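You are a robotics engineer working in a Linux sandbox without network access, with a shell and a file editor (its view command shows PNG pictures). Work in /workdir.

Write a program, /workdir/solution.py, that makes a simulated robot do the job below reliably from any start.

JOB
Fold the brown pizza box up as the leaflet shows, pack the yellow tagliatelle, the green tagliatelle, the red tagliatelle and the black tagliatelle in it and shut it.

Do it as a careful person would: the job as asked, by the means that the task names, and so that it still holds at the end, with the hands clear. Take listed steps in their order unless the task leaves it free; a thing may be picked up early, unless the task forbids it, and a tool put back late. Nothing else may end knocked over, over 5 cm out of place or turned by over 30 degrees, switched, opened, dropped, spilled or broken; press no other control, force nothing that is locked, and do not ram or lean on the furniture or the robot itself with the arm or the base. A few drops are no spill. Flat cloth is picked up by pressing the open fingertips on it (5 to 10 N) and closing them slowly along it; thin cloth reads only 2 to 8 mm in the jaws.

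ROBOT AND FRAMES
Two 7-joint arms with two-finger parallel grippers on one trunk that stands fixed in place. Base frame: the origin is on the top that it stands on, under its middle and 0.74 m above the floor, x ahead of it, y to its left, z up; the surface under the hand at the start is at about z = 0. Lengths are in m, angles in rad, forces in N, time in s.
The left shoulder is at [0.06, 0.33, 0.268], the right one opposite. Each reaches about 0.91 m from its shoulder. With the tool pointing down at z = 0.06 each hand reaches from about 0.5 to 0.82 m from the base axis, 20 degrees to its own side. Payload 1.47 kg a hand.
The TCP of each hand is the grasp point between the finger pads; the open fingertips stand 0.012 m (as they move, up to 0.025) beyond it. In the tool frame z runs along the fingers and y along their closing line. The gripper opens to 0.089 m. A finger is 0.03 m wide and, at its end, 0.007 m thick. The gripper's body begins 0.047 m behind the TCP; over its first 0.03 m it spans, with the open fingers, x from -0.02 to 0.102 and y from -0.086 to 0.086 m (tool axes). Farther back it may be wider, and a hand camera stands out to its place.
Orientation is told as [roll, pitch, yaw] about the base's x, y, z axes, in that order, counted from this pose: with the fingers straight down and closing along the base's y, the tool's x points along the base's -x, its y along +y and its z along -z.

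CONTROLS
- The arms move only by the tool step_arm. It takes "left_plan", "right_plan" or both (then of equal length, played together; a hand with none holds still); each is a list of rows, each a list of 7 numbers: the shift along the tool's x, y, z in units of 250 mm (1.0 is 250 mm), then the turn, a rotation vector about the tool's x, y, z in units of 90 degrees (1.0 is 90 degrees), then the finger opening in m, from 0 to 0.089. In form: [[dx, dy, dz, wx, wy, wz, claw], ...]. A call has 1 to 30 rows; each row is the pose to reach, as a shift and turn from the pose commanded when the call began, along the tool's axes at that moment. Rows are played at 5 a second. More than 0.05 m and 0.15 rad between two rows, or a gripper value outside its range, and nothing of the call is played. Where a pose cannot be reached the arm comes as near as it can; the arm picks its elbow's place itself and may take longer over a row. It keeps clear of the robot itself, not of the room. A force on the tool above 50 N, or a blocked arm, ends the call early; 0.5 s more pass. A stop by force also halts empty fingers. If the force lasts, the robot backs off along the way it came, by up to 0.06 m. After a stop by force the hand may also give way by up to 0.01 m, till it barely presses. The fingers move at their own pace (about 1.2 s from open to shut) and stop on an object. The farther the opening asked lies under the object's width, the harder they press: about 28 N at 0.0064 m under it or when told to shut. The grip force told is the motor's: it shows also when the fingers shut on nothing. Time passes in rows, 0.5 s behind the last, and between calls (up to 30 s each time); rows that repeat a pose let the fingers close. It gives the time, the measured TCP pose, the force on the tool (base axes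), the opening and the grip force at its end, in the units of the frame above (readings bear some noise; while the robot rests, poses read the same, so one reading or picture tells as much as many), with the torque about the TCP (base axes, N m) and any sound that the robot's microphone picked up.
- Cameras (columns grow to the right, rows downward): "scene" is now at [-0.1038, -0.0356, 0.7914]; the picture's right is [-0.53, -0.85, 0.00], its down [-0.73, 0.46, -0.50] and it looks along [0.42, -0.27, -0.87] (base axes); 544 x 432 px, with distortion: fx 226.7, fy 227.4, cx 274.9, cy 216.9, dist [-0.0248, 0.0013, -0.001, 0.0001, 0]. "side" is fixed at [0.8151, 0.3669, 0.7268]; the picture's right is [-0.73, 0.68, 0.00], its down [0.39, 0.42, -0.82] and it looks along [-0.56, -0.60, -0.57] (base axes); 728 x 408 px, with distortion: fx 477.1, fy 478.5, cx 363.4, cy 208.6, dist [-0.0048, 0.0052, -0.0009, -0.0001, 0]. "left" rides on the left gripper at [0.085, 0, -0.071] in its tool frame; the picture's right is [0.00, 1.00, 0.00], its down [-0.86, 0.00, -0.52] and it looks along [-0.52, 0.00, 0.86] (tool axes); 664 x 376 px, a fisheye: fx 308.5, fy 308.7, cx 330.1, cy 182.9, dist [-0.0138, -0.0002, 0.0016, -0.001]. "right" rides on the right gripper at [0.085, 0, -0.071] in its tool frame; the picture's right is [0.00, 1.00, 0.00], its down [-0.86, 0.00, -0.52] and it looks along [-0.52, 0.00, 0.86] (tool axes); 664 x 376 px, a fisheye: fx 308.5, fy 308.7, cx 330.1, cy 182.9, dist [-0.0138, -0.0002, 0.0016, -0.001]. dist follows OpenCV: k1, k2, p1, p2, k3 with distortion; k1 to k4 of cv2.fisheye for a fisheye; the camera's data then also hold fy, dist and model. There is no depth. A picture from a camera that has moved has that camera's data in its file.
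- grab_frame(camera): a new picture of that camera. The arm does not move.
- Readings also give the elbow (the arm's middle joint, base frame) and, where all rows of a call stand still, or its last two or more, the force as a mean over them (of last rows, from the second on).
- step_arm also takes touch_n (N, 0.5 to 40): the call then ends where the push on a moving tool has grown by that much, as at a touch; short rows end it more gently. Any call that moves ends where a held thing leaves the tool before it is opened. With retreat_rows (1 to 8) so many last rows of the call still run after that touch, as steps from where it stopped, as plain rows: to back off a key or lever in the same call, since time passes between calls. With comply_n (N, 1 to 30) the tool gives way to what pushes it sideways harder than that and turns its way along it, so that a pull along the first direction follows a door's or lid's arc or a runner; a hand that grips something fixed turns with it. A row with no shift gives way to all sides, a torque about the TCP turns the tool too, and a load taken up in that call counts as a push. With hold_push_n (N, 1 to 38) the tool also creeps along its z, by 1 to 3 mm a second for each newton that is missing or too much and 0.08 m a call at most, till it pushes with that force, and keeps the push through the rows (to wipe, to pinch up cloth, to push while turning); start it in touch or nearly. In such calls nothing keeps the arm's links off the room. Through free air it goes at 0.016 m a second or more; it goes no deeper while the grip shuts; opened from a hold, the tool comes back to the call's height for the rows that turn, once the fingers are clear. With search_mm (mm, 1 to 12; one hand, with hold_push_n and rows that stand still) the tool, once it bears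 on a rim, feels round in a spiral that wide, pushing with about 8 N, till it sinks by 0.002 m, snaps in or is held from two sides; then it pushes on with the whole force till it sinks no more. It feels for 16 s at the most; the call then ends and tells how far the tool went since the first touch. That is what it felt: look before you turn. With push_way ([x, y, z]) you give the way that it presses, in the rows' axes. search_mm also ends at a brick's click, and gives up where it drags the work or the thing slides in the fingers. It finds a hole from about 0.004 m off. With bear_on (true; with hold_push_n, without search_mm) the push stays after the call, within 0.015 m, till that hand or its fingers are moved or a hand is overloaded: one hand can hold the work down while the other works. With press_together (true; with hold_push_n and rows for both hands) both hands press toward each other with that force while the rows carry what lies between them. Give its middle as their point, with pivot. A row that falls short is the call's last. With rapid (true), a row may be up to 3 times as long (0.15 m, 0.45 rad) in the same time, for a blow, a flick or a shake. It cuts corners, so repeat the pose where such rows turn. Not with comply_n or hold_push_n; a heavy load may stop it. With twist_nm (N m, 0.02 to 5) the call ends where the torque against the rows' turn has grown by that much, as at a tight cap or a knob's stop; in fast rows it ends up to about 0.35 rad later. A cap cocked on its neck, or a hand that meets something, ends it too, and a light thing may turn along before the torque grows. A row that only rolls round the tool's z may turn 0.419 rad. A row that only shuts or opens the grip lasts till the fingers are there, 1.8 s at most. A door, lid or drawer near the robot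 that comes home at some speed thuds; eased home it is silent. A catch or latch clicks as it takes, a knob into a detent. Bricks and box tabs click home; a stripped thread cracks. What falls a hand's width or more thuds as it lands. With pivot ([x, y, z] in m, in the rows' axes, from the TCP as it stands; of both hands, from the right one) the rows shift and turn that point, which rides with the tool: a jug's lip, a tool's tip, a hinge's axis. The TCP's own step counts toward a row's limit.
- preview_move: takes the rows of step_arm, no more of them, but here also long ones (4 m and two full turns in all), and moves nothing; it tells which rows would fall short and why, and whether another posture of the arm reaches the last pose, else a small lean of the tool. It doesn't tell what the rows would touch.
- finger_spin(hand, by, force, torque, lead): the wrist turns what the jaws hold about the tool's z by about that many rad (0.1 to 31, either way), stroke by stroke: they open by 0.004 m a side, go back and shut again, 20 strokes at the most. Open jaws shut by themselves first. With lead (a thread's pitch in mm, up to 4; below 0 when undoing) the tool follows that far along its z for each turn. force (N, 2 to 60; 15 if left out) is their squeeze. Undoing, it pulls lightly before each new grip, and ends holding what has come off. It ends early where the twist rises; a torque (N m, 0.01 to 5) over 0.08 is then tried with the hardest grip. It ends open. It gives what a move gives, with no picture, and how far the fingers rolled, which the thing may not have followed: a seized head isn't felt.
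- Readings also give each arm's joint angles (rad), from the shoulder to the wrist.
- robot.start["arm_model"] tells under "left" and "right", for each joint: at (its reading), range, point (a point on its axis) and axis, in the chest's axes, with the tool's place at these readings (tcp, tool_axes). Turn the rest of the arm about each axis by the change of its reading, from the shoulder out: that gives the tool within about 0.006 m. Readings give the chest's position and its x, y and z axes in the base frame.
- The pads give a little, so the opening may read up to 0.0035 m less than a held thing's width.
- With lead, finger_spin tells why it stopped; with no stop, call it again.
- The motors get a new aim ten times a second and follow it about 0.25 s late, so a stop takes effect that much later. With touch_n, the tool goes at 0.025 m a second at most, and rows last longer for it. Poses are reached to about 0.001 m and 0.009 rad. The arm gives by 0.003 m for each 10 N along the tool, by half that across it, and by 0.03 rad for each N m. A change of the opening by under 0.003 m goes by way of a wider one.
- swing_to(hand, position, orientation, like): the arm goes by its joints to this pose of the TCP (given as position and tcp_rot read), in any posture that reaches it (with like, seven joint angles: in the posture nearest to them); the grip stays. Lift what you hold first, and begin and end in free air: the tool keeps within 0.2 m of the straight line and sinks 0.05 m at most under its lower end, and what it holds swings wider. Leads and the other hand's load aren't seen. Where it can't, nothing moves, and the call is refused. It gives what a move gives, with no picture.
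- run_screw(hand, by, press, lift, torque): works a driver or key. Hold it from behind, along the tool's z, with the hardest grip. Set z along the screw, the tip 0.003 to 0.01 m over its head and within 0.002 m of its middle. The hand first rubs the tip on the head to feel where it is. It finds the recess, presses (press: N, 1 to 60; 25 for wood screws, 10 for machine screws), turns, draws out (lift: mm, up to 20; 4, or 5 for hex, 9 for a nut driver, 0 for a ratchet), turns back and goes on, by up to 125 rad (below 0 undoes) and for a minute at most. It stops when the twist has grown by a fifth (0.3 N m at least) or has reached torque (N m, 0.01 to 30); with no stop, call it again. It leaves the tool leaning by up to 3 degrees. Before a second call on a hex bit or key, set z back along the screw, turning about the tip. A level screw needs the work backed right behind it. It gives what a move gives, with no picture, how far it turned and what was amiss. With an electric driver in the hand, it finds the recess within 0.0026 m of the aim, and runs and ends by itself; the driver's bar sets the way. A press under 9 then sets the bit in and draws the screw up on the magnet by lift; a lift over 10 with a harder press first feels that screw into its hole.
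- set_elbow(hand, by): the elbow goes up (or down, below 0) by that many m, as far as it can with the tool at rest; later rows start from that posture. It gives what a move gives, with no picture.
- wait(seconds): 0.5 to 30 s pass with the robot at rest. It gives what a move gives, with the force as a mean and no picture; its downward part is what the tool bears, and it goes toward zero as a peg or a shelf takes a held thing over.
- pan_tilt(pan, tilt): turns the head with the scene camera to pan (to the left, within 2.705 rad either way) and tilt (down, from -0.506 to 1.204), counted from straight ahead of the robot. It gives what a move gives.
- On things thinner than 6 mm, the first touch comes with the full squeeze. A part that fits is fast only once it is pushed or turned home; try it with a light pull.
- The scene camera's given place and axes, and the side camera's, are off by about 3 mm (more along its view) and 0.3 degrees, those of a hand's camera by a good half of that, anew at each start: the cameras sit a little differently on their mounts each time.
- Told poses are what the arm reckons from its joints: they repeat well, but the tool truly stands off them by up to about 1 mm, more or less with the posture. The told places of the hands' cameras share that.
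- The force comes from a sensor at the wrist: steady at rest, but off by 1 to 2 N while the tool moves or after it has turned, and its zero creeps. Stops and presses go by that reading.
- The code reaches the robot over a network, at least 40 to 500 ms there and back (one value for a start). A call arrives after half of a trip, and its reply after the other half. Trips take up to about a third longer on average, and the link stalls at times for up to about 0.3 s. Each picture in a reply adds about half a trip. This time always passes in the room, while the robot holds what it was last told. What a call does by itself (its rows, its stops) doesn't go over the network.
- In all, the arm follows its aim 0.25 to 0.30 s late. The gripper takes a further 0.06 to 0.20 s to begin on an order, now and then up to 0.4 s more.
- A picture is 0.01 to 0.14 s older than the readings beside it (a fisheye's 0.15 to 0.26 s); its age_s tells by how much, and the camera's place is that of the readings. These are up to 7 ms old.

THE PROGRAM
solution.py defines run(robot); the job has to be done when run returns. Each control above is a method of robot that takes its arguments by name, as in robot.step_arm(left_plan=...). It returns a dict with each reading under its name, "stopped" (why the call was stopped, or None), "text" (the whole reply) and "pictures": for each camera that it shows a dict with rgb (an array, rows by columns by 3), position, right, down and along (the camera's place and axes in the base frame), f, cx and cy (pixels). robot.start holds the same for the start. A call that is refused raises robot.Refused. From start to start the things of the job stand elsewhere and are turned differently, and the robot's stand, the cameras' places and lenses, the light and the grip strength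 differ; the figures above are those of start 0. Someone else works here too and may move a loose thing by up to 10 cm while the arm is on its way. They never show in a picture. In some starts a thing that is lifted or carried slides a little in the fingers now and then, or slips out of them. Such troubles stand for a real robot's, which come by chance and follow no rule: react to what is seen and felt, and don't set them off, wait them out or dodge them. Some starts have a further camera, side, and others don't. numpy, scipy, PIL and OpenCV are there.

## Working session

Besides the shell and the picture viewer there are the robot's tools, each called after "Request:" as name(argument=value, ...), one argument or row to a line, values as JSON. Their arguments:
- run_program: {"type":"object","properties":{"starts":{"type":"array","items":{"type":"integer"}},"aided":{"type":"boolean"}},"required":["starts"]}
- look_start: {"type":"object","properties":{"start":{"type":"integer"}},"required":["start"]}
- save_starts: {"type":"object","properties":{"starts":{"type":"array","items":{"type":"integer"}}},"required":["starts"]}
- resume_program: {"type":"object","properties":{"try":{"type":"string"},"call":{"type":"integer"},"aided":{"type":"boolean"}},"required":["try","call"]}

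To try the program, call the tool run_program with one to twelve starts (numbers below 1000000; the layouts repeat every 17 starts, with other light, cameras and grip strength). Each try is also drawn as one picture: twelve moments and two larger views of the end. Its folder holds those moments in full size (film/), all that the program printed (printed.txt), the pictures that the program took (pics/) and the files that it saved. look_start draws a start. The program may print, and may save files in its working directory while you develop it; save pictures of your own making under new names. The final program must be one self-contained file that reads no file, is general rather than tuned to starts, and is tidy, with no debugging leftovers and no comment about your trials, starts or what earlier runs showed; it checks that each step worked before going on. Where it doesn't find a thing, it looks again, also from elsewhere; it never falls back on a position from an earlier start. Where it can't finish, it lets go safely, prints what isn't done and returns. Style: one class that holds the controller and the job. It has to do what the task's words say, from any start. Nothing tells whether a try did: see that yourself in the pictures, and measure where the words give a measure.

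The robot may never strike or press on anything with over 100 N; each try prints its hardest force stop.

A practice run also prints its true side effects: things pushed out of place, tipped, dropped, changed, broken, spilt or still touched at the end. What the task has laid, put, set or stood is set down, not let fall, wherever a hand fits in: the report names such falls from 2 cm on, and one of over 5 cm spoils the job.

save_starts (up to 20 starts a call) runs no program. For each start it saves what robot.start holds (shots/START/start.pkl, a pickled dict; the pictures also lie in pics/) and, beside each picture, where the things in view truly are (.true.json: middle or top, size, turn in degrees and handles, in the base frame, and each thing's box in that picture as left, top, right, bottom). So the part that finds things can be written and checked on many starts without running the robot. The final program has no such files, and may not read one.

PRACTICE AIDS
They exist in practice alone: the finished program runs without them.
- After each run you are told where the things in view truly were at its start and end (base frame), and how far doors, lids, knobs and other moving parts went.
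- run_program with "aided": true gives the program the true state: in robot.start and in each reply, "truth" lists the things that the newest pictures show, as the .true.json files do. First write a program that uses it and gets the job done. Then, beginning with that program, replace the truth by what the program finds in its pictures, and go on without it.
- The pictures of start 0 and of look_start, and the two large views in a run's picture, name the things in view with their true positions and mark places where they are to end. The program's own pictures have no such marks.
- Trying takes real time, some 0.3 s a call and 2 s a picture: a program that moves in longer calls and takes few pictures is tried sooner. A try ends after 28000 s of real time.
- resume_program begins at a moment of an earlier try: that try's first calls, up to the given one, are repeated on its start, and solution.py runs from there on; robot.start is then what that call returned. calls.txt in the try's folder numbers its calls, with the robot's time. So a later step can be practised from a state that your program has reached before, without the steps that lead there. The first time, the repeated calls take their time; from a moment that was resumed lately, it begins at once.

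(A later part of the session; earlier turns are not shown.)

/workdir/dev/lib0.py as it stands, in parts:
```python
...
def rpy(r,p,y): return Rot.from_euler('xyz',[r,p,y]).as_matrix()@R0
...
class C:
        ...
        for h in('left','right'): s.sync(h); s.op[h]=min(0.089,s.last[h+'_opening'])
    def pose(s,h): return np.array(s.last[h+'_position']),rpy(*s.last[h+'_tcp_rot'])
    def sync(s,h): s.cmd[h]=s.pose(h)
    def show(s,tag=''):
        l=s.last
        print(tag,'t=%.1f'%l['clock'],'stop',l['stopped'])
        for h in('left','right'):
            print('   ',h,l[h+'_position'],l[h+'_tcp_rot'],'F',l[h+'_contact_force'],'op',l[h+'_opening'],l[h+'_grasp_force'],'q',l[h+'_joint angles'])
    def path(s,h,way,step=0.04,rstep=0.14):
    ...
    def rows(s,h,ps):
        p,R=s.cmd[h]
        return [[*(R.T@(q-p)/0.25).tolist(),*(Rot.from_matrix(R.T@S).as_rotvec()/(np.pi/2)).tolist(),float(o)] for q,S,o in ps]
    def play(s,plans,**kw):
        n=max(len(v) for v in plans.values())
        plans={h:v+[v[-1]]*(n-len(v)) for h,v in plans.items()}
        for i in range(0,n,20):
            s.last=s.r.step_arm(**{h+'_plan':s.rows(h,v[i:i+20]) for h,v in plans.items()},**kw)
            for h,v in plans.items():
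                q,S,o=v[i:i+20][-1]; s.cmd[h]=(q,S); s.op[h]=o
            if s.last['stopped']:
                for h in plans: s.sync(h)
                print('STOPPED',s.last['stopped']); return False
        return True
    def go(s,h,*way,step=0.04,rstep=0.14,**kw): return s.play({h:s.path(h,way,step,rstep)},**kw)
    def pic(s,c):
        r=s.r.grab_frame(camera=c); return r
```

View /workdir/pics/m.png

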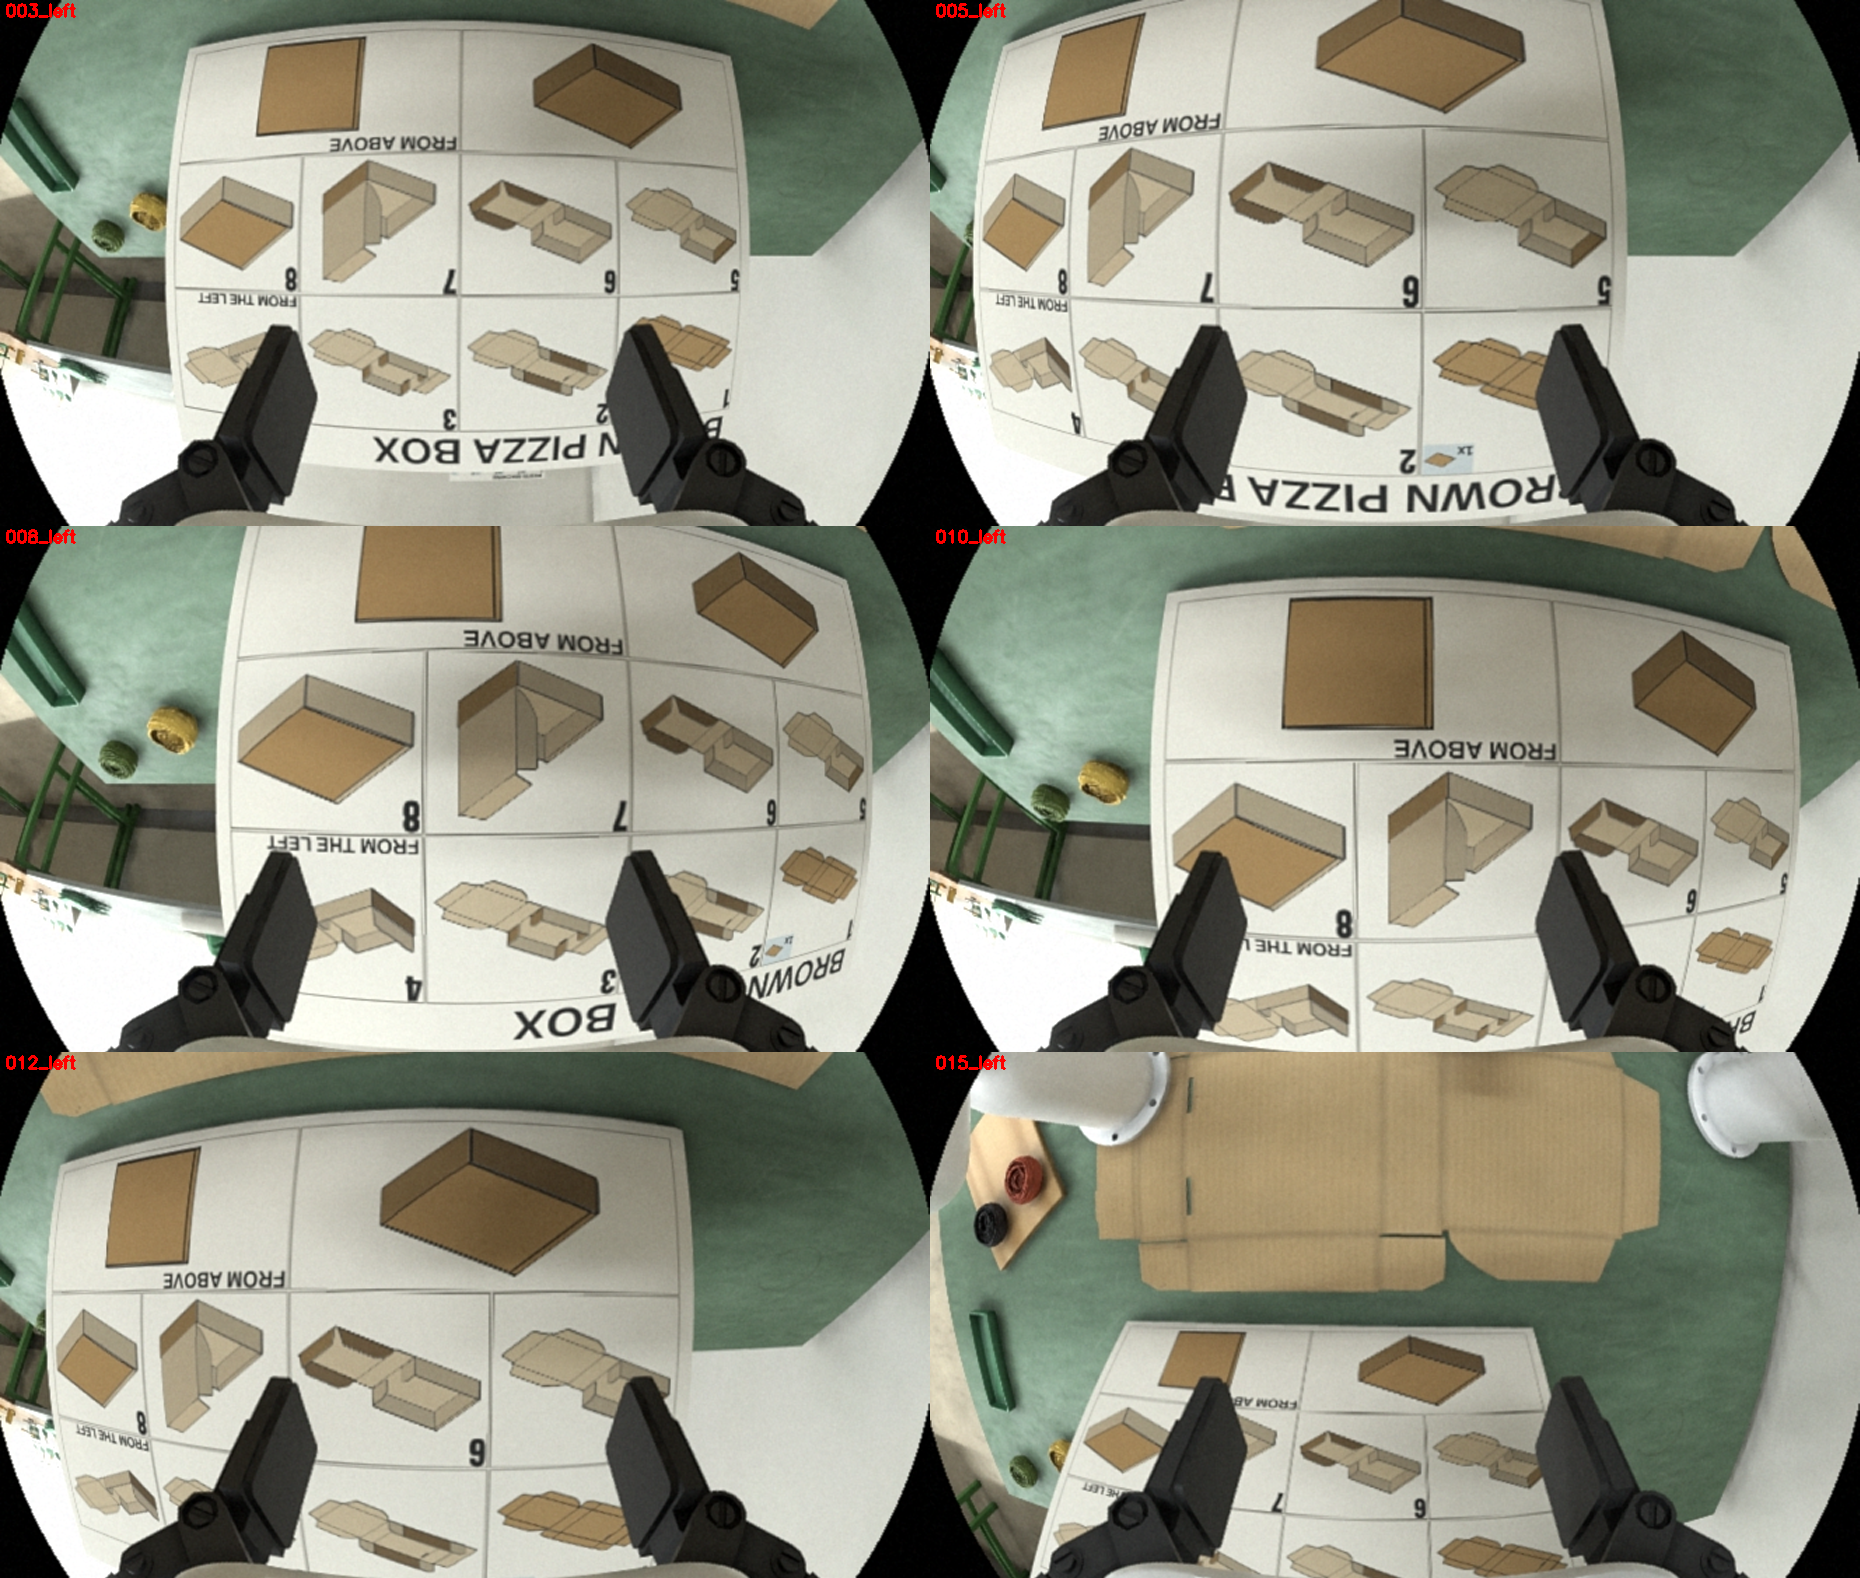

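```bash
cd /workdir; python3 -c "
import cv2,numpy as np
P='runs/002_start0/pics/'
def cr(f,x,y,w,h):
    im=cv2.imread(P+f)[y:y+h,x:x+w][::-1,::-1]
    return cv2.resize(im,(640,440),interpolation=cv2.INTER_CUBIC)
a=[cr('005_left.png',200,220,160,110),cr('008_left.png',305,225,145,100),cr('008_left.png',200,230,116,80),cr('005_left.png',345,105,145,100),cr('005_left.png',205,95,160,110),cr('008_left.png',290,90,180,124)]
cv2.imwrite('pics/m.png',np.vstack([np.hstack(a[:3]),np.hstack(a[3:])]))
"; python3 -c "
import json
for t in json.load(open('/workdir/runs/002_start0/truth.json')): print(t)
import glob
d={}
for f in glob.glob('/workdir/shots/2/pics/*.true.json'):
    for t in json.load(open(f))['things']: d[t['name']]=t
for t in d.values(): t.pop('box',0); print(t)
"
```

```text
{'name': 'brown pizza box', 'centre': [0.136, -0.154, 0.002], 'size': [0.183, 0.193, 0.003], 'yaw': -1.0, 'tilt': 0, 'foot_top_z': [0.0, 0.003]}
{'name': 'yellow tagliatelle', 'centre': [0.506, -0.5, 0.014], 'size': [0.055, 0.054, 0.028], 'yaw': 104.0, 'tilt': 0, 'foot_top_z': [0.0, 0.028]}
{'name': 'brown pizza box inside', 'top': [0.136, -0.152, 0.003], 'size': [0.156, 0.156], 'yaw': -1.0}
{'name': 'green tagliatelle', 'centre': [0.556, -0.629, 0.014], 'size': [0.055, 0.054, 0.028], 'yaw': -16.0, 'tilt': 0, 'foot_top_z': [0.0, 0.028]}
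{'name': 'red tagliatelle', 'centre': [0.14, -0.465, 0.026], 'size': [0.055, 0.054, 0.028], 'yaw': -160.0, 'tilt': 0, 'foot_top_z': [0.012, 0.04]}
{'name': 'black tagliatelle', 'centre': [0.184, -0.542, 0.026], 'size': [0.055, 0.054, 0.028], 'yaw': -120.0, 'tilt': 0, 'foot_top_z': [0.012, 0.04]}
{'name': 'leaflet', 'centre': [0.41, -0.126, 0.133], 'size': [0.42, 0.193, 0.265], 'yaw': -91.0, 'tilt': 0, 'foot_top_z': [0.0, 0.265]}
{'name': 'brown pizza box right side', 'centre': [0.254, -0.155, 0.002], 'moves': 'turns', 'axis': [-0.01, -1.0, 0.0], 'pivot': [0.228, -0.155, 0.002], 'now': 0.0, 'shut_open': [90.0, 0.0]}
{'name': 'brown pizza box right back ear', 'centre': [0.255, -0.033, 0.002], 'handles': [[0.251, -0.01, 0.002]], 'moves': 'turns', 'axis': [1.0, -0.01, 0.0], 'pivot': [0.256, -0.062, 0.002], 'now': 0.0, 'shut_open': [90.0, 0.0]}
{'name': 'brown pizza box right front ear', 'centre': [0.253, -0.278, 0.002], 'handles': [[0.248, -0.301, 0.002]], 'moves': 'turns', 'axis': [-1.0, 0.01, 0.0], 'pivot': [0.254, -0.249, 0.002], 'now': -0.0, 'shut_open': [90.0, 0.0]}
{'name': 'brown pizza box back wall', 'centre': [0.137, -0.031, 0.002], 'moves': 'turns', 'axis': [1.0, -0.01, 0.0], 'pivot': [0.137, -0.058, 0.002], 'now': -0.0, 'shut_open': [90.0, 0.0]}
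{'name': 'brown pizza box front wall', 'centre': [0.135, -0.277, 0.002], 'moves': 'turns', 'axis': [-1.0, 0.01, 0.0], 'pivot': [0.135, -0.251, 0.002], 'now': -0.0, 'shut_open': [90.0, 0.0]}
{'name': 'brown pizza box right lid wing', 'centre': [0.247, 0.089, 0.002], 'handles': [[0.263, 0.102, 0.002]], 'moves': 'turns', 'axis': [-0.01, -1.0, 0.0], 'pivot': [0.226, 0.086, 0.002], 'now': 0.0, 'shut_open': [90.0, 0.0]}
{'name': 'brown pizza box wall top', 'centre': [0.134, -0.307, 0.002], 'moves': 'turns', 'axis': [-1.0, 0.01, 0.0], 'pivot': [0.134, -0.304, 0.002], 'now': -0.0, 'shut_open': [90.0, 0.0]}
{'name': 'brown pizza box lid', 'centre': [0.139, 0.087, 0.002], 'moves': 'turns', 'axis': [1.0, -0.01, 0.0], 'pivot': [0.138, -0.005, 0.002], 'now': 0.0, 'shut_open': [90.0, 0.0]}
{'name': 'brown pizza box inner wall', 'centre': [0.134, -0.337, 0.002], 'handles': [[0.134, -0.355, 0.002]], 'moves': 'turns', 'axis': [-1.0, 0.01, 0.0], 'pivot': [0.134, -0.311, 0.002], 'now': -0.0, 'shut_open': [90.0, 0.0]}
{'name': 'brown pizza box', 'centre': [0.11, -0.165, 0.002], 'size': [0.183, 0.193, 0.003], 'yaw': 2.0, 'tilt': 0, 'foot_top_z': [0.0, 0.003]}
{'name': 'yellow tagliatelle', 'centre': [0.391, -0.491, 0.014], 'size': [0.055, 0.054, 0.028], 'yaw': 91.0, 'tilt': 0, 'foot_top_z': [0.0, 0.028]}
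{'name': 'brown pizza box inside', 'top': [0.11, -0.163, 0.003], 'size': [0.156, 0.156], 'yaw': 2.0}
{'name': 'green tagliatelle', 'centre': [0.557, -0.528, 0.014], 'size': [0.055, 0.054, 0.028], 'yaw': 1.0, 'tilt': 0, 'foot_top_z': [0.0, 0.028]}
{'name': 'red tagliatelle', 'centre': [0.14, -0.466, 0.026], 'size': [0.055, 0.054, 0.028], 'yaw': 175.0, 'tilt': 0, 'foot_top_z': [0.012, 0.04]}
{'name': 'black tagliatelle', 'centre': [0.147, -0.554, 0.026], 'size': [0.055, 0.054, 0.028], 'yaw': -145.0, 'tilt': 0, 'foot_top_z': [0.012, 0.04]}
{'name': 'leaflet', 'centre': [0.51, -0.165, 0.133], 'size': [0.42, 0.193, 0.265], 'yaw': -94.0, 'tilt': 0, 'foot_top_z': [0.0, 0.265]}
{'name': 'brown pizza box right back ear', 'centre': [0.224, -0.038, 0.002], 'handles': [[0.219, -0.016, 0.002]], 'moves': 'turns', 'axis': [1.0, 0.03, 0.0], 'pivot': [0.226, -0.068, 0.002], 'now': 0.0, 'shut_open': [90.0, 0.0]}
{'name': 'brown pizza box right side', 'centre': [0.228, -0.161, 0.002], 'moves': 'turns', 'axis': [0.03, -1.0, 0.0], 'pivot': [0.201, -0.162, 0.002], 'now': 0.0, 'shut_open': [90.0, 0.0]}
{'name': 'pasta board', 'centre': [0.093, -0.514, 0.006], 'size': [0.16, 0.2, 0.012], 'yaw': -85.0, 'tilt': 0, 'foot_top_z': [0.0, 0.012]}
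{'name': 'brown pizza box right lid wing', 'centre': [0.21, 0.083, 0.002], 'handles': [[0.226, 0.096, 0.002]], 'moves': 'turns', 'axis': [0.03, -1.0, 0.0], 'pivot': [0.189, 0.079, 0.002], 'now': 0.0, 'shut_open': [90.0, 0.0]}
{'name': 'brown pizza box right front ear', 'centre': [0.232, -0.283, 0.002], 'handles': [[0.228, -0.306, 0.002]], 'moves': 'turns', 'axis': [-1.0, -0.03, 0.0], 'pivot': [0.231, -0.254, 0.002], 'now': -0.0, 'shut_open': [90.0, 0.0]}
{'name': 'brown pizza box back wall', 'centre': [0.106, -0.041, 0.002], 'moves': 'turns', 'axis': [1.0, 0.03, 0.0], 'pivot': [0.107, -0.068, 0.002], 'now': -0.0, 'shut_open': [90.0, 0.0]}
{'name': 'crumb tray', 'centre': [0.37, -0.62, 0.01], 'size': [0.148, 0.056, 0.02], 'yaw': -3.0, 'tilt': 0, 'foot_top_z': [0.0, 0.02]}
{'name': 'brown pizza box lid', 'centre': [0.102, 0.077, 0.002], 'moves': 'turns', 'axis': [1.0, 0.03, 0.0], 'pivot': [0.105, -0.015, 0.002], 'now': 0.0, 'shut_open': [90.0, 0.0]}
```

View /workdir/pics/m.png

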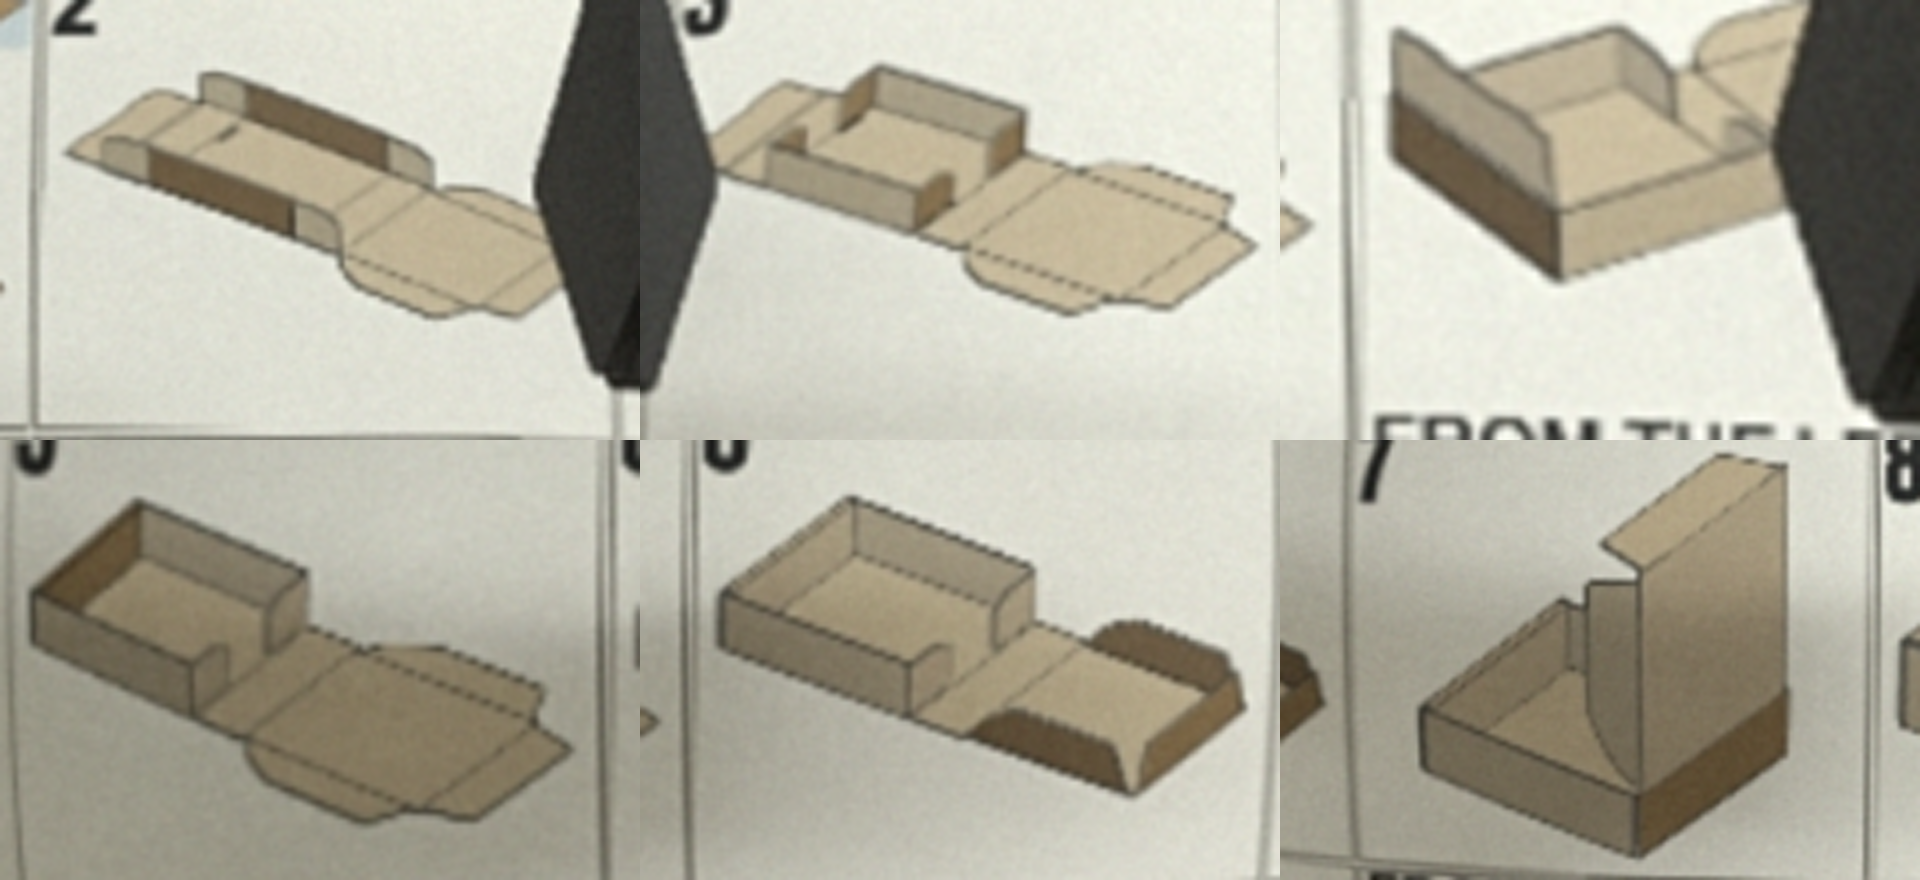

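```bash
cd /workdir; cat > dev/vis.py <<'EOF'
import numpy as np,cv2,json,glob,pickle
def load(f):
    c=json.load(open(f[:-4]+'.json'))
    for k in('position','right','down','along','dist'): c[k]=np.array(c[k],float)
    c['rgb']=cv2.imread(f)[:,:,::-1].copy(); return c
def project(c,P):
    d=np.asarray(P,float)-c['position']; x=d@c['right'];y=d@c['down'];z=d@c['along']; k=c['dist']
    if c['model']=='fisheye':
        r=np.hypot(x,y)+1e-12; t=np.arctan2(r,z); t2=t*t
        s=t*(1+t2*(k[0]+t2*(k[1]+t2*(k[2]+t2*k[3]))))/r
        u,v=x*s,y*s; ok=t<1.05
    else:
        ok=z>0.02; z=np.where(ok,z,1); x=x/z;y=y/z; r2=x*x+y*y; ok&=r2<3
        g=1+r2*(k[0]+r2*(k[1]+r2*k[4])); u=x*g+2*k[2]*x*y+k[3]*(r2+2*x*x); v=y*g+k[2]*(r2+2*y*y)+2*k[3]*x*y
    u=c['cx']+c['f']*u; v=c['cy']+c['fy']*v
    H,W=c['rgb'].shape[:2]
    return u,v,ok&(u>=0)&(v>=0)&(u<=W-1)&(v<=H-1)
def ortho(c,o,yaw,xr,yr,res,z=0.003):
    # image: columns = box x, rows = -box y
    xs=np.arange(xr[0],xr[1],res); ys=np.arange(yr[1],yr[0],-res); X,Y=np.meshgrid(xs,ys)
    cs,sn=np.cos(yaw),np.sin(yaw)
    P=np.stack([o[0]+cs*X-sn*Y,o[1]+sn*X+cs*Y,X*0+z],-1)
    u,v,ok=project(c,P)
    im=cv2.remap(c['rgb'],u.astype('f4'),v.astype('f4'),cv2.INTER_CUBIC); im[~ok]=0
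    return im
def grid(im,xr,yr,res,step=0.02):
    im=im.copy()
    for x in np.arange(np.ceil(xr[0]/step)*step,xr[1],step):
        u=int(round((x-xr[0])/res)); cv2.line(im,(u,0),(u,6),(255,0,0),1); cv2.putText(im,'%d'%round(x*1000),(u-10,16),0,0.33,(255,255,0),1)
        for y in np.arange(np.ceil(yr[0]/step)*step,yr[1],step):
            v=int(round((yr[1]-y)/res)); cv2.circle(im,(u,v),1,(255,0,0),-1)
    for y in np.arange(np.ceil(yr[0]/step)*step,yr[1],step):
        v=int(round((yr[1]-y)/res)); cv2.putText(im,'%d'%round(y*1000),(0,v+4),0,0.33,(255,255,0),1)
    return im
EOF
python3 -c "
import sys;sys.path.insert(0,'dev')
from vis import *
xr=(-.17,.17);yr=(-.24,.41)
o=[grid(ortho(load(f'runs/002_start0/pics/{n}_left.png'),(0.136,-0.154),np.radians(-.75),xr,yr,.0005),xr,yr,.0005) for n in('017','019')]
cv2.imwrite('pics/m.png',np.hstack(o)[:,:,::-1])
"
python3 - <<'EOF'
import json,glob,numpy as np
# relative geometry of the parts over all starts
acc={}
for i in range(17):
    d={}
    for f in glob.glob(f'/workdir/shots/{i}/pics/*.true.json'):
        for t in json.load(open(f))['things']: d[t['name']]=t
    b=d['brown pizza box']; o=np.array(b['centre'][:2])
    far=[d[k] for k in('brown pizza box lid','brown pizza box back wall','brown pizza box inner wall','brown pizza box front wall') if k in d]
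    yaw=np.radians(b['yaw'])
    if 'brown pizza box lid' in d:
        v=np.array(d['brown pizza box lid']['centre'][:2])-o; yaw=np.arctan2(v[1],v[0])-np.pi/2
    R=np.array([[np.cos(yaw),-np.sin(yaw)],[np.sin(yaw),np.cos(yaw)]])
    for k,t in d.items():
        if 'pivot' in t:
            acc.setdefault(k,[]).append(np.r_[(np.array(t['centre'][:2])-o)@R,(np.array(t['pivot'][:2])-o)@R, (np.array(t.get('handles',[t['centre']])[0][:2])-o)@R])
for k,v in acc.items(): print(k,len(v),np.round(np.mean(v,0)*1000,1),np.round(np.std(v,0)*1000,1))
EOF
```

```text
brown pizza box right back ear 17 [117.8 122.8 118.7  93.3 113.6 145.4] [0.6 0.6 0.5 0.6 0.8 0.6]
brown pizza box right side 17 [118.1   0.2  91.6   0.2 118.1   0.2] [0.3 0.6 0.4 0.6 0.3 0.6]
brown pizza box right lid wing 13 [107.9 244.8  86.9 241.4 124.2 257.3] [0.6 0.5 0.6 0.5 0.7 0.6]
brown pizza box right front ear 13 [ 118.3 -122.3  118.8  -93.   114.1 -145. ] [0.5 0.6 0.5 0.7 0.6 0.6]
brown pizza box back wall 12 [-0.000e+00  1.234e+02 -1.000e-01  9.650e+01 -0.000e+00  1.234e+02] [0.4 0.4 0.4 0.4 0.4 0.4]
brown pizza box lid 9 [  0.  241.4  -0.  149.7   0.  241.4] [0.  0.4 0.3 0.4 0.  0.4]
brown pizza box wall top 3 [ 3.000e-01 -1.536e+02  1.000e-01 -1.501e+02  3.000e-01 -1.536e+02] [1.  0.6 0.9 0.2 1.  0.6]
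brown pizza box inner wall 3 [ 4.000e-01 -1.829e+02  2.000e-01 -1.567e+02  4.000e-01 -2.010e+02] [1.  0.4 1.5 0.3 1.5 0.3]
brown pizza box front wall 5 [   0.3 -123.4    0.2  -96.7    0.3 -123.4] [0.8 0.4 0.7 0.4 0.8 0.4]
brown pizza box left front ear 1 [-117.9 -124.1 -118.3  -94.7 -106.2 -146.2] [0. 0. 0. 0. 0. 0.]
brown pizza box lid flap 4 [-1.000e-01  3.553e+02 -3.000e-01  3.330e+02 -3.000e-01  3.696e+02] [0.5 0.2 0.5 0.4 0.3 0.3]
brown pizza box left lid wing 1 [-108.2  245.2  -86.9  241.2 -124.   257. ] [0. 0. 0. 0. 0. 0.]
brown pizza box left back ear 1 [-118.4  122.5 -119.2   93.3 -107.9  144.8] [0. 0. 0. 0. 0. 0.]
```

View /workdir/pics/m.png

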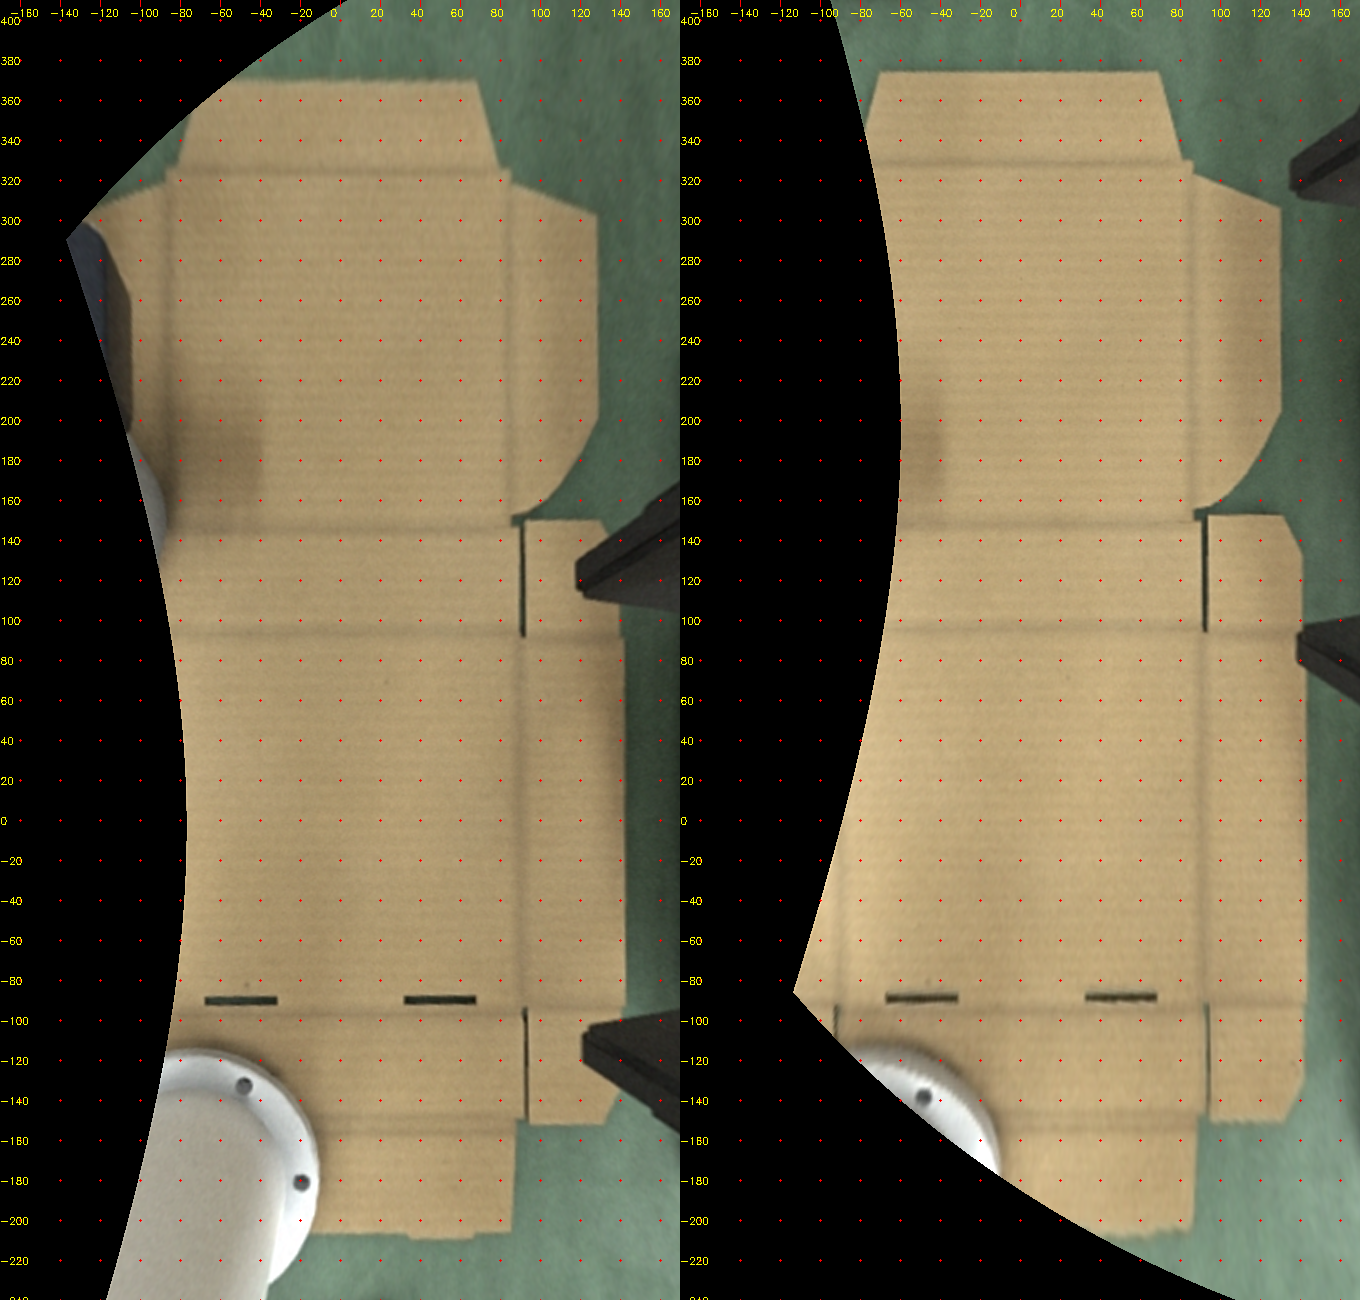

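```bash
cd /workdir; python3 - <<'EOF'
s=open('dev/lib0.py').read()
s=s.replace("""            if s.last['stopped']:
""","""            ex=s.extra(s.last['text'])
            if ex: print('   NOTE',ex)
            for h in plans:
                p,R=s.pose(h)
                if np.linalg.norm(p-s.cmd[h][0])>0.003+0.0004*np.linalg.norm(s.last[h+'_contact_force']) and not s.last['stopped']:
                    print('   SHORT',h,np.round(p-s.cmd[h][0],4)); s.sync(h)
            if s.last['stopped']:
""")
s+='''
    def extra(s,t):
        return [l for l in t.split('\\n') if not l.startswith(('clock','left_','right_','chest','head pan','left joints','right joints'))]
    def truth(s,cams=('scene',)):
        d={}
        for c in cams:
            r=s.pic(c)
            for t in r.get('truth',[]): d[t['name']]=t
        b=d.get('brown pizza box')
        print('   TRUTH',b and (b['centre'],b['yaw'],b['tilt']),{k[16:]:t['now'] for k,t in d.items() if 'now' in t})
        return d
'''
open('dev/lib0.py','w').write(s)
EOF
cat > dev/e2.py <<'EOF'
def run(robot):
    c=C(robot)
    def prev(h,*way):
        p,R=c.cmd[h]
        r=robot.preview_move(**{h+'_plan':c.rows(h,[(np.array(w[0]),w[1],0.0) for w in way])})
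        print(h,[np.round(w[0],3).tolist() for w in way],r['text'])
        return r
    r=prev('left',([0.2,-0.1,0.2],rpy(0,0,0)),([0.14,-0.15,0.03],rpy(0,0,0)),([0.05,-0.15,0.03],rpy(0,0,0)),([-0.01,-0.15,0.03],rpy(0,0,0)))
    print({k:v for k,v in r.items() if k not in('text','truth')})
    prev('left',([0.2,0.1,0.2],rpy(0,0,0)),([0.14,0.1,0.03],rpy(0,0,0)),([0.1,0.05,0.03],rpy(0,0,0)),([0.05,0.1,0.03],rpy(0,0,0)))
    c.go('left',([0.2,-0.08,0.25],rpy(0,0,0),0.0),([0.18,-0.1,0.05],rpy(0,0,0),0.0)); c.show('above')
    c.go('left',([0.18,-0.1,0.0],),touch_n=3); c.show('touch')
    p=c.cmd['left'][0].copy()
    c.go('left',(p-[0,0,0.002],)); c.show('press')
    c.truth()
    c.go('left',(p+[0,0.02,-0.002],),step=0.005); c.show('drag'); c.truth()
    c.go('left',(p+[0,0.06,-0.002],),step=0.005); c.show('drag'); c.truth()
    c.go('left',(p+[-0.03,0.06,-0.002],),step=0.005); c.show('drag'); c.truth()
    c.go('left',(p+[-0.03,0.0,-0.002],),step=0.005); c.show('drag'); c.truth(['scene','side','left'])
    c.go('left',(p+[0,0,0.05],),([0.2,0.1,0.25],))
    c.go('right',([0.3,-0.55,0.35],rpy(0,0,0.5),0.0),([0.3,-0.3,0.3],rpy(0,0,1.0),0.0)); c.show()
    prev('right',([0.25,-0.15,0.2],rpy(0,0,1)),([0.25,-0.15,0.03],rpy(0,0,1)),([0.2,-0.15,0.03],rpy(0,0,1)),([0.14,-0.15,0.03],rpy(0,0,1)),([0.14,-0.1,0.03],rpy(0,0,1)),([0.05,-0.12,0.03],rpy(0,0,1)))
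    c.truth(['scene','side','left','right'])
EOF
cat dev/lib0.py dev/e2.py > solution.py
```

```text
(no output)
```

Request:
run_program(
  starts=[0],
  aided=true,
)

```text
start 0: the program ran to its end; ended at 24 s after 23 calls; force stops 0; side effects: none; picture: runs/003_start0/film.png
truly, at the start (base frame, m): brown pizza box middle [0.136, -0.154, 0.002], turned -1.0 degrees; yellow tagliatelle middle [0.506, -0.5, 0.014], turned 104.0 degrees; brown pizza box inside top [0.136, -0.152, 0.003], turned -1.0 degrees; green tagliatelle middle [0.556, -0.629, 0.014], turned -16.0 degrees; red tagliatelle middle [0.14, -0.465, 0.026], turned -160.0 degrees; black tagliatelle middle [0.184, -0.542, 0.026], turned -120.0 degrees; leaflet middle [0.41, -0.126, 0.133], turned -91.0 degrees; brown pizza box right back ear middle [0.255, -0.033, 0.002], turned to 0.0 degrees (shut 90.0, open 0.0); brown pizza box right side middle [0.254, -0.155, 0.002], turned to 0.0 degrees (shut 90.0, open 0.0); brown pizza box right lid wing middle [0.247, 0.089, 0.002], turned to 0.0 degrees (shut 90.0, open 0.0); pasta board middle [0.118, -0.528, 0.006], turned -60.0 degrees; brown pizza box right front ear middle [0.253, -0.278, 0.002], turned to -0.0 degrees (shut 90.0, open 0.0); brown pizza box back wall middle [0.137, -0.031, 0.002], turned to -0.0 degrees (shut 90.0, open 0.0); brown pizza box lid middle [0.139, 0.087, 0.002], turned to 0.0 degrees (shut 90.0, open 0.0)
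truly, at the end (base frame, m): brown pizza box middle [0.118, -0.168, 0.002], turned 0.0 degrees; yellow tagliatelle middle [0.506, -0.5, 0.014], turned 104.0 degrees; brown pizza box inside top [0.118, -0.166, 0.003], turned 0.0 degrees; green tagliatelle middle [0.556, -0.629, 0.014], turned -16.0 degrees; red tagliatelle middle [0.14, -0.465, 0.026], turned -160.0 degrees; black tagliatelle middle [0.184, -0.542, 0.026], turned -120.0 degrees; brown pizza box right lid wing middle [0.228, 0.076, 0.002], turned to 0.0 degrees (shut 90.0, open 0.0); brown pizza box lid middle [0.12, 0.073, 0.002], turned to -0.0 degrees (shut 90.0, open 0.0); brown pizza box right back ear middle [0.237, -0.047, 0.002], turned to 0.1 degrees (shut 90.0, open 0.0); brown pizza box back wall middle [0.119, -0.045, 0.002], turned to 0.0 degrees (shut 90.0, open 0.0); brown pizza box lid flap middle [0.121, 0.187, 0.002], turned to 0.0 degrees (shut 90.0, open 0.0); brown pizza box left lid wing middle [0.012, 0.078, 0.002], turned to 0.0 degrees (shut 90.0, open 0.0); brown pizza box left back ear middle [0.001, -0.045, 0.002], turned to 0.2 degrees (shut 90.0, open 0.0); leaflet middle [0.41, -0.126, 0.133], turned -91.0 degrees; brown pizza box right side middle [0.236, -0.169, 0.002], turned to 0.1 degrees (shut 90.0, open 0.0); brown pizza box right front ear middle [0.235, -0.292, 0.002], turned to -0.0 degrees (shut 90.0, open 0.0)
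truly, parts that move: brown pizza box right back ear turns from 90 (shut) to 0 (open) degrees: 0 at the start, 0 to 0.1 on the way, 0.1 at the end; brown pizza box right side turns from 90 (shut) to 0 (open) degrees: 0 at the start, 0 to 0.1 on the way, 0.1 at the end; brown pizza box right lid wing turns from 90 (shut) to 0 (open) degrees: 0 at the start, 0 to 0 on the way, 0 at the end; brown pizza box right front ear turns from 90 (shut) to 0 (open) degrees: -0 at the start, -0 to -0 on the way, -0 at the end; brown pizza box back wall turns from 90 (shut) to 0 (open) degrees: -0 at the start, -0 to -0 on the way, 0 at the end; brown pizza box lid turns from 90 (shut) to 0 (open) degrees: 0 at the start, 0 to 0 on the way, -0 at the end; brown pizza box left side turns from 90 (shut) to 0 (open) degrees: 0 at the start, 0 to 0.2 on the way, 0.2 at the end; brown pizza box left back ear turns from 90 (shut) to 0 (open) degrees: 0 at the start, 0 to 0.2 on the way, 0.2 at the end
eft side': 0.1, 'right lid wing': 0.0, 'front wall': 0.0, 'right front ear': -0.0, 'left lid wing': 0.0}
drag t=12.2 stop None
    left [0.1508, -0.0397, 0.0273] [0.002, -0.002, 0.002] F [2.4, 0.4, 5.2] op 0.0 22.1 q [0.962, 0.14, 0.353, 2.573, -0.119, 0.442, -1.723]
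    right [0.0677, -0.7306, 0.3411] [0.0, -0.001, -0.002] F [0.0, 0.2, 0.0] op 0.0888 0.1 q [-1.388, -0.267, -0.141, 1.99, -0.037, 1.415, 1.625]
   TRUTH ([0.12, -0.121, 0.002], 1.0, 0) {'back wall': 0.0, 'right back ear': 0.1, 'right side': 0.1, 'left back ear': 0.1, 'lid': -0.0, 'left side': 0.1, 'right lid wing': 0.0, 'front wall': 0.0, 'left lid wing': 0.0, 'right front ear': -0.0}
drag t=15.4 stop None
    left [0.1495, -0.0996, 0.0271] [0.005, 0.0, 0.0] F [-0.1, 3.5, 7.3] op 0.0 22.2 q [1.012, 0.291, 0.339, 2.358, -0.195, 0.522, -1.635]
    right [0.0677, -0.7306, 0.3411] [0.0, -0.001, -0.002] F [0.1, 0.2, 0.0] op 0.0888 0.0 q [-1.388, -0.267, -0.141, 1.99, -0.037, 1.415, 1.625]
   TRUTH ([0.118, -0.168, 0.002], 0.0, 0) {'back wall': 0.0, 'right back ear': 0.1, 'right side': 0.1, 'left back ear': 0.2, 'left side': 0.2, 'lid': -0.0, 'right lid wing': 0.0, 'front wall': 0.0, 'right front ear': -0.0, 'wall top': 0.0}
   NOTE ['the left forearm leant on something, up to 64 N', 'hardest press of base, trunk or arm so far: 56 N', 'stops so far: 1', 'stopped in row 9 (left hand): the arm was blocked (forearm on something outside); the commanded pose is now the measured one']
STOPPED stopped in row 9 (left hand): the arm was blocked (forearm on something outside); the commanded pose is now the measured one
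   NOTE ['hardest press of base, trunk or arm so far: 56 N', 'stops so far: 1']
 t=23.3 stop None
    left [0.1931, 0.0396, 0.2063] [-0.005, -0.002, -0.008] F [-0.1, -0.1, -0.4] op 0.0 22.9 q [0.916, -0.515, 0.204, 2.576, 0.115, 1.066, -2.11]
    right [0.2991, -0.2999, 0.3008] [-0.002, -0.002, 1.002] F [-0.5, -1.4, -1.7] op 0.0 22.9 q [-0.688, -1.009, 0.489, 2.48, 0.412, 1.607, 1.745]
right [[0.25, -0.15, 0.2], [0.25, -0.15, 0.03], [0.2, -0.15, 0.03], [0.14, -0.15, 0.03], [0.14, -0.1, 0.03], [0.05, -0.12, 0.03]] right hand would fall short: row 4, 6 (row 4: the arm would meet the robot's body; short by 0.02 m and 0.0 rad; another posture of the arm reaches the last pose)
   TRUTH ([0.118, -0.168, 0.002], 0.0, 0) {'right lid wing': 0.0, 'lid': -0.0, 'right back ear': 0.1, 'back wall': 0.0, 'lid flap': 0.0, 'left lid wing': 0.0, 'left back ear': 0.2, 'right side': 0.1, 'right front ear': -0.0}
```

```bash
cd /workdir; cat $(ls -d runs/* | tail -1)/printed.txt
```

```text
left [[0.2, -0.1, 0.2], [0.14, -0.15, 0.03], [0.05, -0.15, 0.03], [-0.01, -0.15, 0.03]] every row is in reach
{'stopped': None, 'every row is in reach': '', 'pictures': {}}
left [[0.2, 0.1, 0.2], [0.14, 0.1, 0.03], [0.1, 0.05, 0.03], [0.05, 0.1, 0.03]] every row is in reach
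above t=3.1 stop None
    left [0.1792, -0.1002, 0.0501] [0.003, 0.0, 0.0] F [0.0, -0.2, 0.1] op 0.0 23.1 q [0.988, 0.244, 0.307, 2.327, -0.133, 0.588, -1.744]
    right [0.0677, -0.7306, 0.3411] [0.0, 0.0, -0.002] F [0.3, -0.1, -0.1] op 0.0888 0.0 q [-1.388, -0.267, -0.141, 1.991, -0.037, 1.415, 1.625]
   NOTE ["stopped in row 2 (left hand): the force on the tool changed by as much as was asked; the commanded pose now lies on the row's line, as far along as the tool got"]
STOPPED stopped in row 2 (left hand): the force on the tool changed by as much as was asked; the commanded pose now lies on the row's line, as far along as the tool got
touch t=5.0 stop stopped in row 2 (left hand): the force on the tool changed by as much as was asked; the commanded pose now lies on the row's line, as far along as the tool got
    left [0.18, -0.101, 0.0272] [0.002, 0.0, 0.0] F [0.1, 0.5, 1.3] op 0.0 21.4 q [0.995, 0.305, 0.293, 2.328, -0.175, 0.527, -1.714]
    right [0.0678, -0.7306, 0.3411] [0.0, -0.001, -0.002] F [0.3, -0.2, 0.2] op 0.0888 0.1 q [-1.388, -0.267, -0.141, 1.99, -0.037, 1.415, 1.625]
press t=5.9 stop None
    left [0.1799, -0.1008, 0.0272] [-0.002, -0.002, 0.0] F [-0.2, -0.2, 3.5] op 0.0 21.6 q [0.995, 0.304, 0.293, 2.332, -0.176, 0.522, -1.714]
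    right [0.0677, -0.7306, 0.3411] [0.0, -0.001, -0.002] F [0.3, 0.1, 0.4] op 0.0888 0.0 q [-1.388, -0.267, -0.141, 1.99, -0.037, 1.415, 1.625]
   TRUTH ([0.136, -0.154, 0.002], -1.0, 0) {'back wall': 0.0, 'right side': 0.0, 'right back ear': 0.0, 'left side': 0.0, 'left back ear': 0.0, 'front wall': -0.0, 'lid': -0.0, 'right front ear': -0.0, 'right lid wing': 0.0, 'wall top': -0.0}
drag t=7.7 stop None
    left [0.1799, -0.0815, 0.0271] [-0.002, 0.0, 0.0] F [0.3, -2.2, 4.2] op 0.0 21.8 q [0.97, 0.258, 0.302, 2.403, -0.161, 0.494, -1.737]
    right [0.0678, -0.7306, 0.3411] [0.0, -0.001, -0.002] F [0.1, 0.2, 0.1] op 0.0888 0.0 q [-1.388, -0.267, -0.141, 1.99, -0.037, 1.415, 1.625]
   TRUTH ([0.137, -0.144, 0.002], 0.0, 0) {'back wall': 0.0, 'right back ear': 0.0, 'right side': 0.0, 'left back ear': 0.0, 'left side': 0.0, 'lid': -0.0, 'front wall': 0.0, 'right lid wing': 0.0, 'right front ear': -0.0, 'wall top': 0.0}
drag t=10.2 stop None
    left [0.18, -0.0414, 0.0275] [-0.002, 0.0, 0.0] F [-0.2, -2.5, 5.1] op 0.0 22.2 q [0.923, 0.161, 0.319, 2.543, -0.117, 0.447, -1.798]
    right [0.0677, -0.7306, 0.3411] [0.0, -0.001, -0.002] F [0.0, -0.1, -0.1] op 0.0888 0.0 q [-1.388, -0.267, -0.141, 1.99, -0.037, 1.415, 1.625]
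   TRUTH ([0.138, -0.12, 0.002], 0.0, 0) {'back wall': 0.0, 'right back ear': 0.1, 'right side': 0.1, 'left back ear': 0.1, 'lid': -0.0, 'left side': 0.1, 'right lid wing': 0.0, 'front wall': 0.0, 'right front ear': -0.0, 'left lid wing': 0.0}
drag t=12.2 stop None
    left [0.1508, -0.0397, 0.0273] [0.002, -0.002, 0.002] F [2.4, 0.4, 5.2] op 0.0 22.1 q [0.962, 0.14, 0.353, 2.573, -0.119, 0.442, -1.723]
    right [0.0677, -0.7306, 0.3411] [0.0, -0.001, -0.002] F [0.0, 0.2, 0.0] op 0.0888 0.1 q [-1.388, -0.267, -0.141, 1.99, -0.037, 1.415, 1.625]
   TRUTH ([0.12, -0.121, 0.002], 1.0, 0) {'back wall': 0.0, 'right back ear': 0.1, 'right side': 0.1, 'left back ear': 0.1, 'lid': -0.0, 'left side': 0.1, 'right lid wing': 0.0, 'front wall': 0.0, 'left lid wing': 0.0, 'right front ear': -0.0}
drag t=15.4 stop None
    left [0.1495, -0.0996, 0.0271] [0.005, 0.0, 0.0] F [-0.1, 3.5, 7.3] op 0.0 22.2 q [1.012, 0.291, 0.339, 2.358, -0.195, 0.522, -1.635]
    right [0.0677, -0.7306, 0.3411] [0.0, -0.001, -0.002] F [0.1, 0.2, 0.0] op 0.0888 0.0 q [-1.388, -0.267, -0.141, 1.99, -0.037, 1.415, 1.625]
   TRUTH ([0.118, -0.168, 0.002], 0.0, 0) {'back wall': 0.0, 'right back ear': 0.1, 'right side': 0.1, 'left back ear': 0.2, 'left side': 0.2, 'lid': -0.0, 'right lid wing': 0.0, 'front wall': 0.0, 'right front ear': -0.0, 'wall top': 0.0}
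   NOTE ['the left forearm leant on something, up to 64 N', 'hardest press of base, trunk or arm so far: 56 N', 'stops so far: 1', 'stopped in row 9 (left hand): the arm was blocked (forearm on something outside); the commanded pose is now the measured one']
STOPPED stopped in row 9 (left hand): the arm was blocked (forearm on something outside); the commanded pose is now the measured one
   NOTE ['hardest press of base, trunk or arm so far: 56 N', 'stops so far: 1']
 t=23.3 stop None
    left [0.1931, 0.0396, 0.2063] [-0.005, -0.002, -0.008] F [-0.1, -0.1, -0.4] op 0.0 22.9 q [0.916, -0.515, 0.204, 2.576, 0.115, 1.066, -2.11]
    right [0.2991, -0.2999, 0.3008] [-0.002, -0.002, 1.002] F [-0.5, -1.4, -1.7] op 0.0 22.9 q [-0.688, -1.009, 0.489, 2.48, 0.412, 1.607, 1.745]
right [[0.25, -0.15, 0.2], [0.25, -0.15, 0.03], [0.2, -0.15, 0.03], [0.14, -0.15, 0.03], [0.14, -0.1, 0.03], [0.05, -0.12, 0.03]] right hand would fall short: row 4, 6 (row 4: the arm would meet the robot's body; short by 0.02 m and 0.0 rad; another posture of the arm reaches the last pose)
   TRUTH ([0.118, -0.168, 0.002], 0.0, 0) {'right lid wing': 0.0, 'lid': -0.0, 'right back ear': 0.1, 'back wall': 0.0, 'lid flap': 0.0, 'left lid wing': 0.0, 'left back ear': 0.2, 'right side': 0.1, 'right front ear': -0.0}
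```

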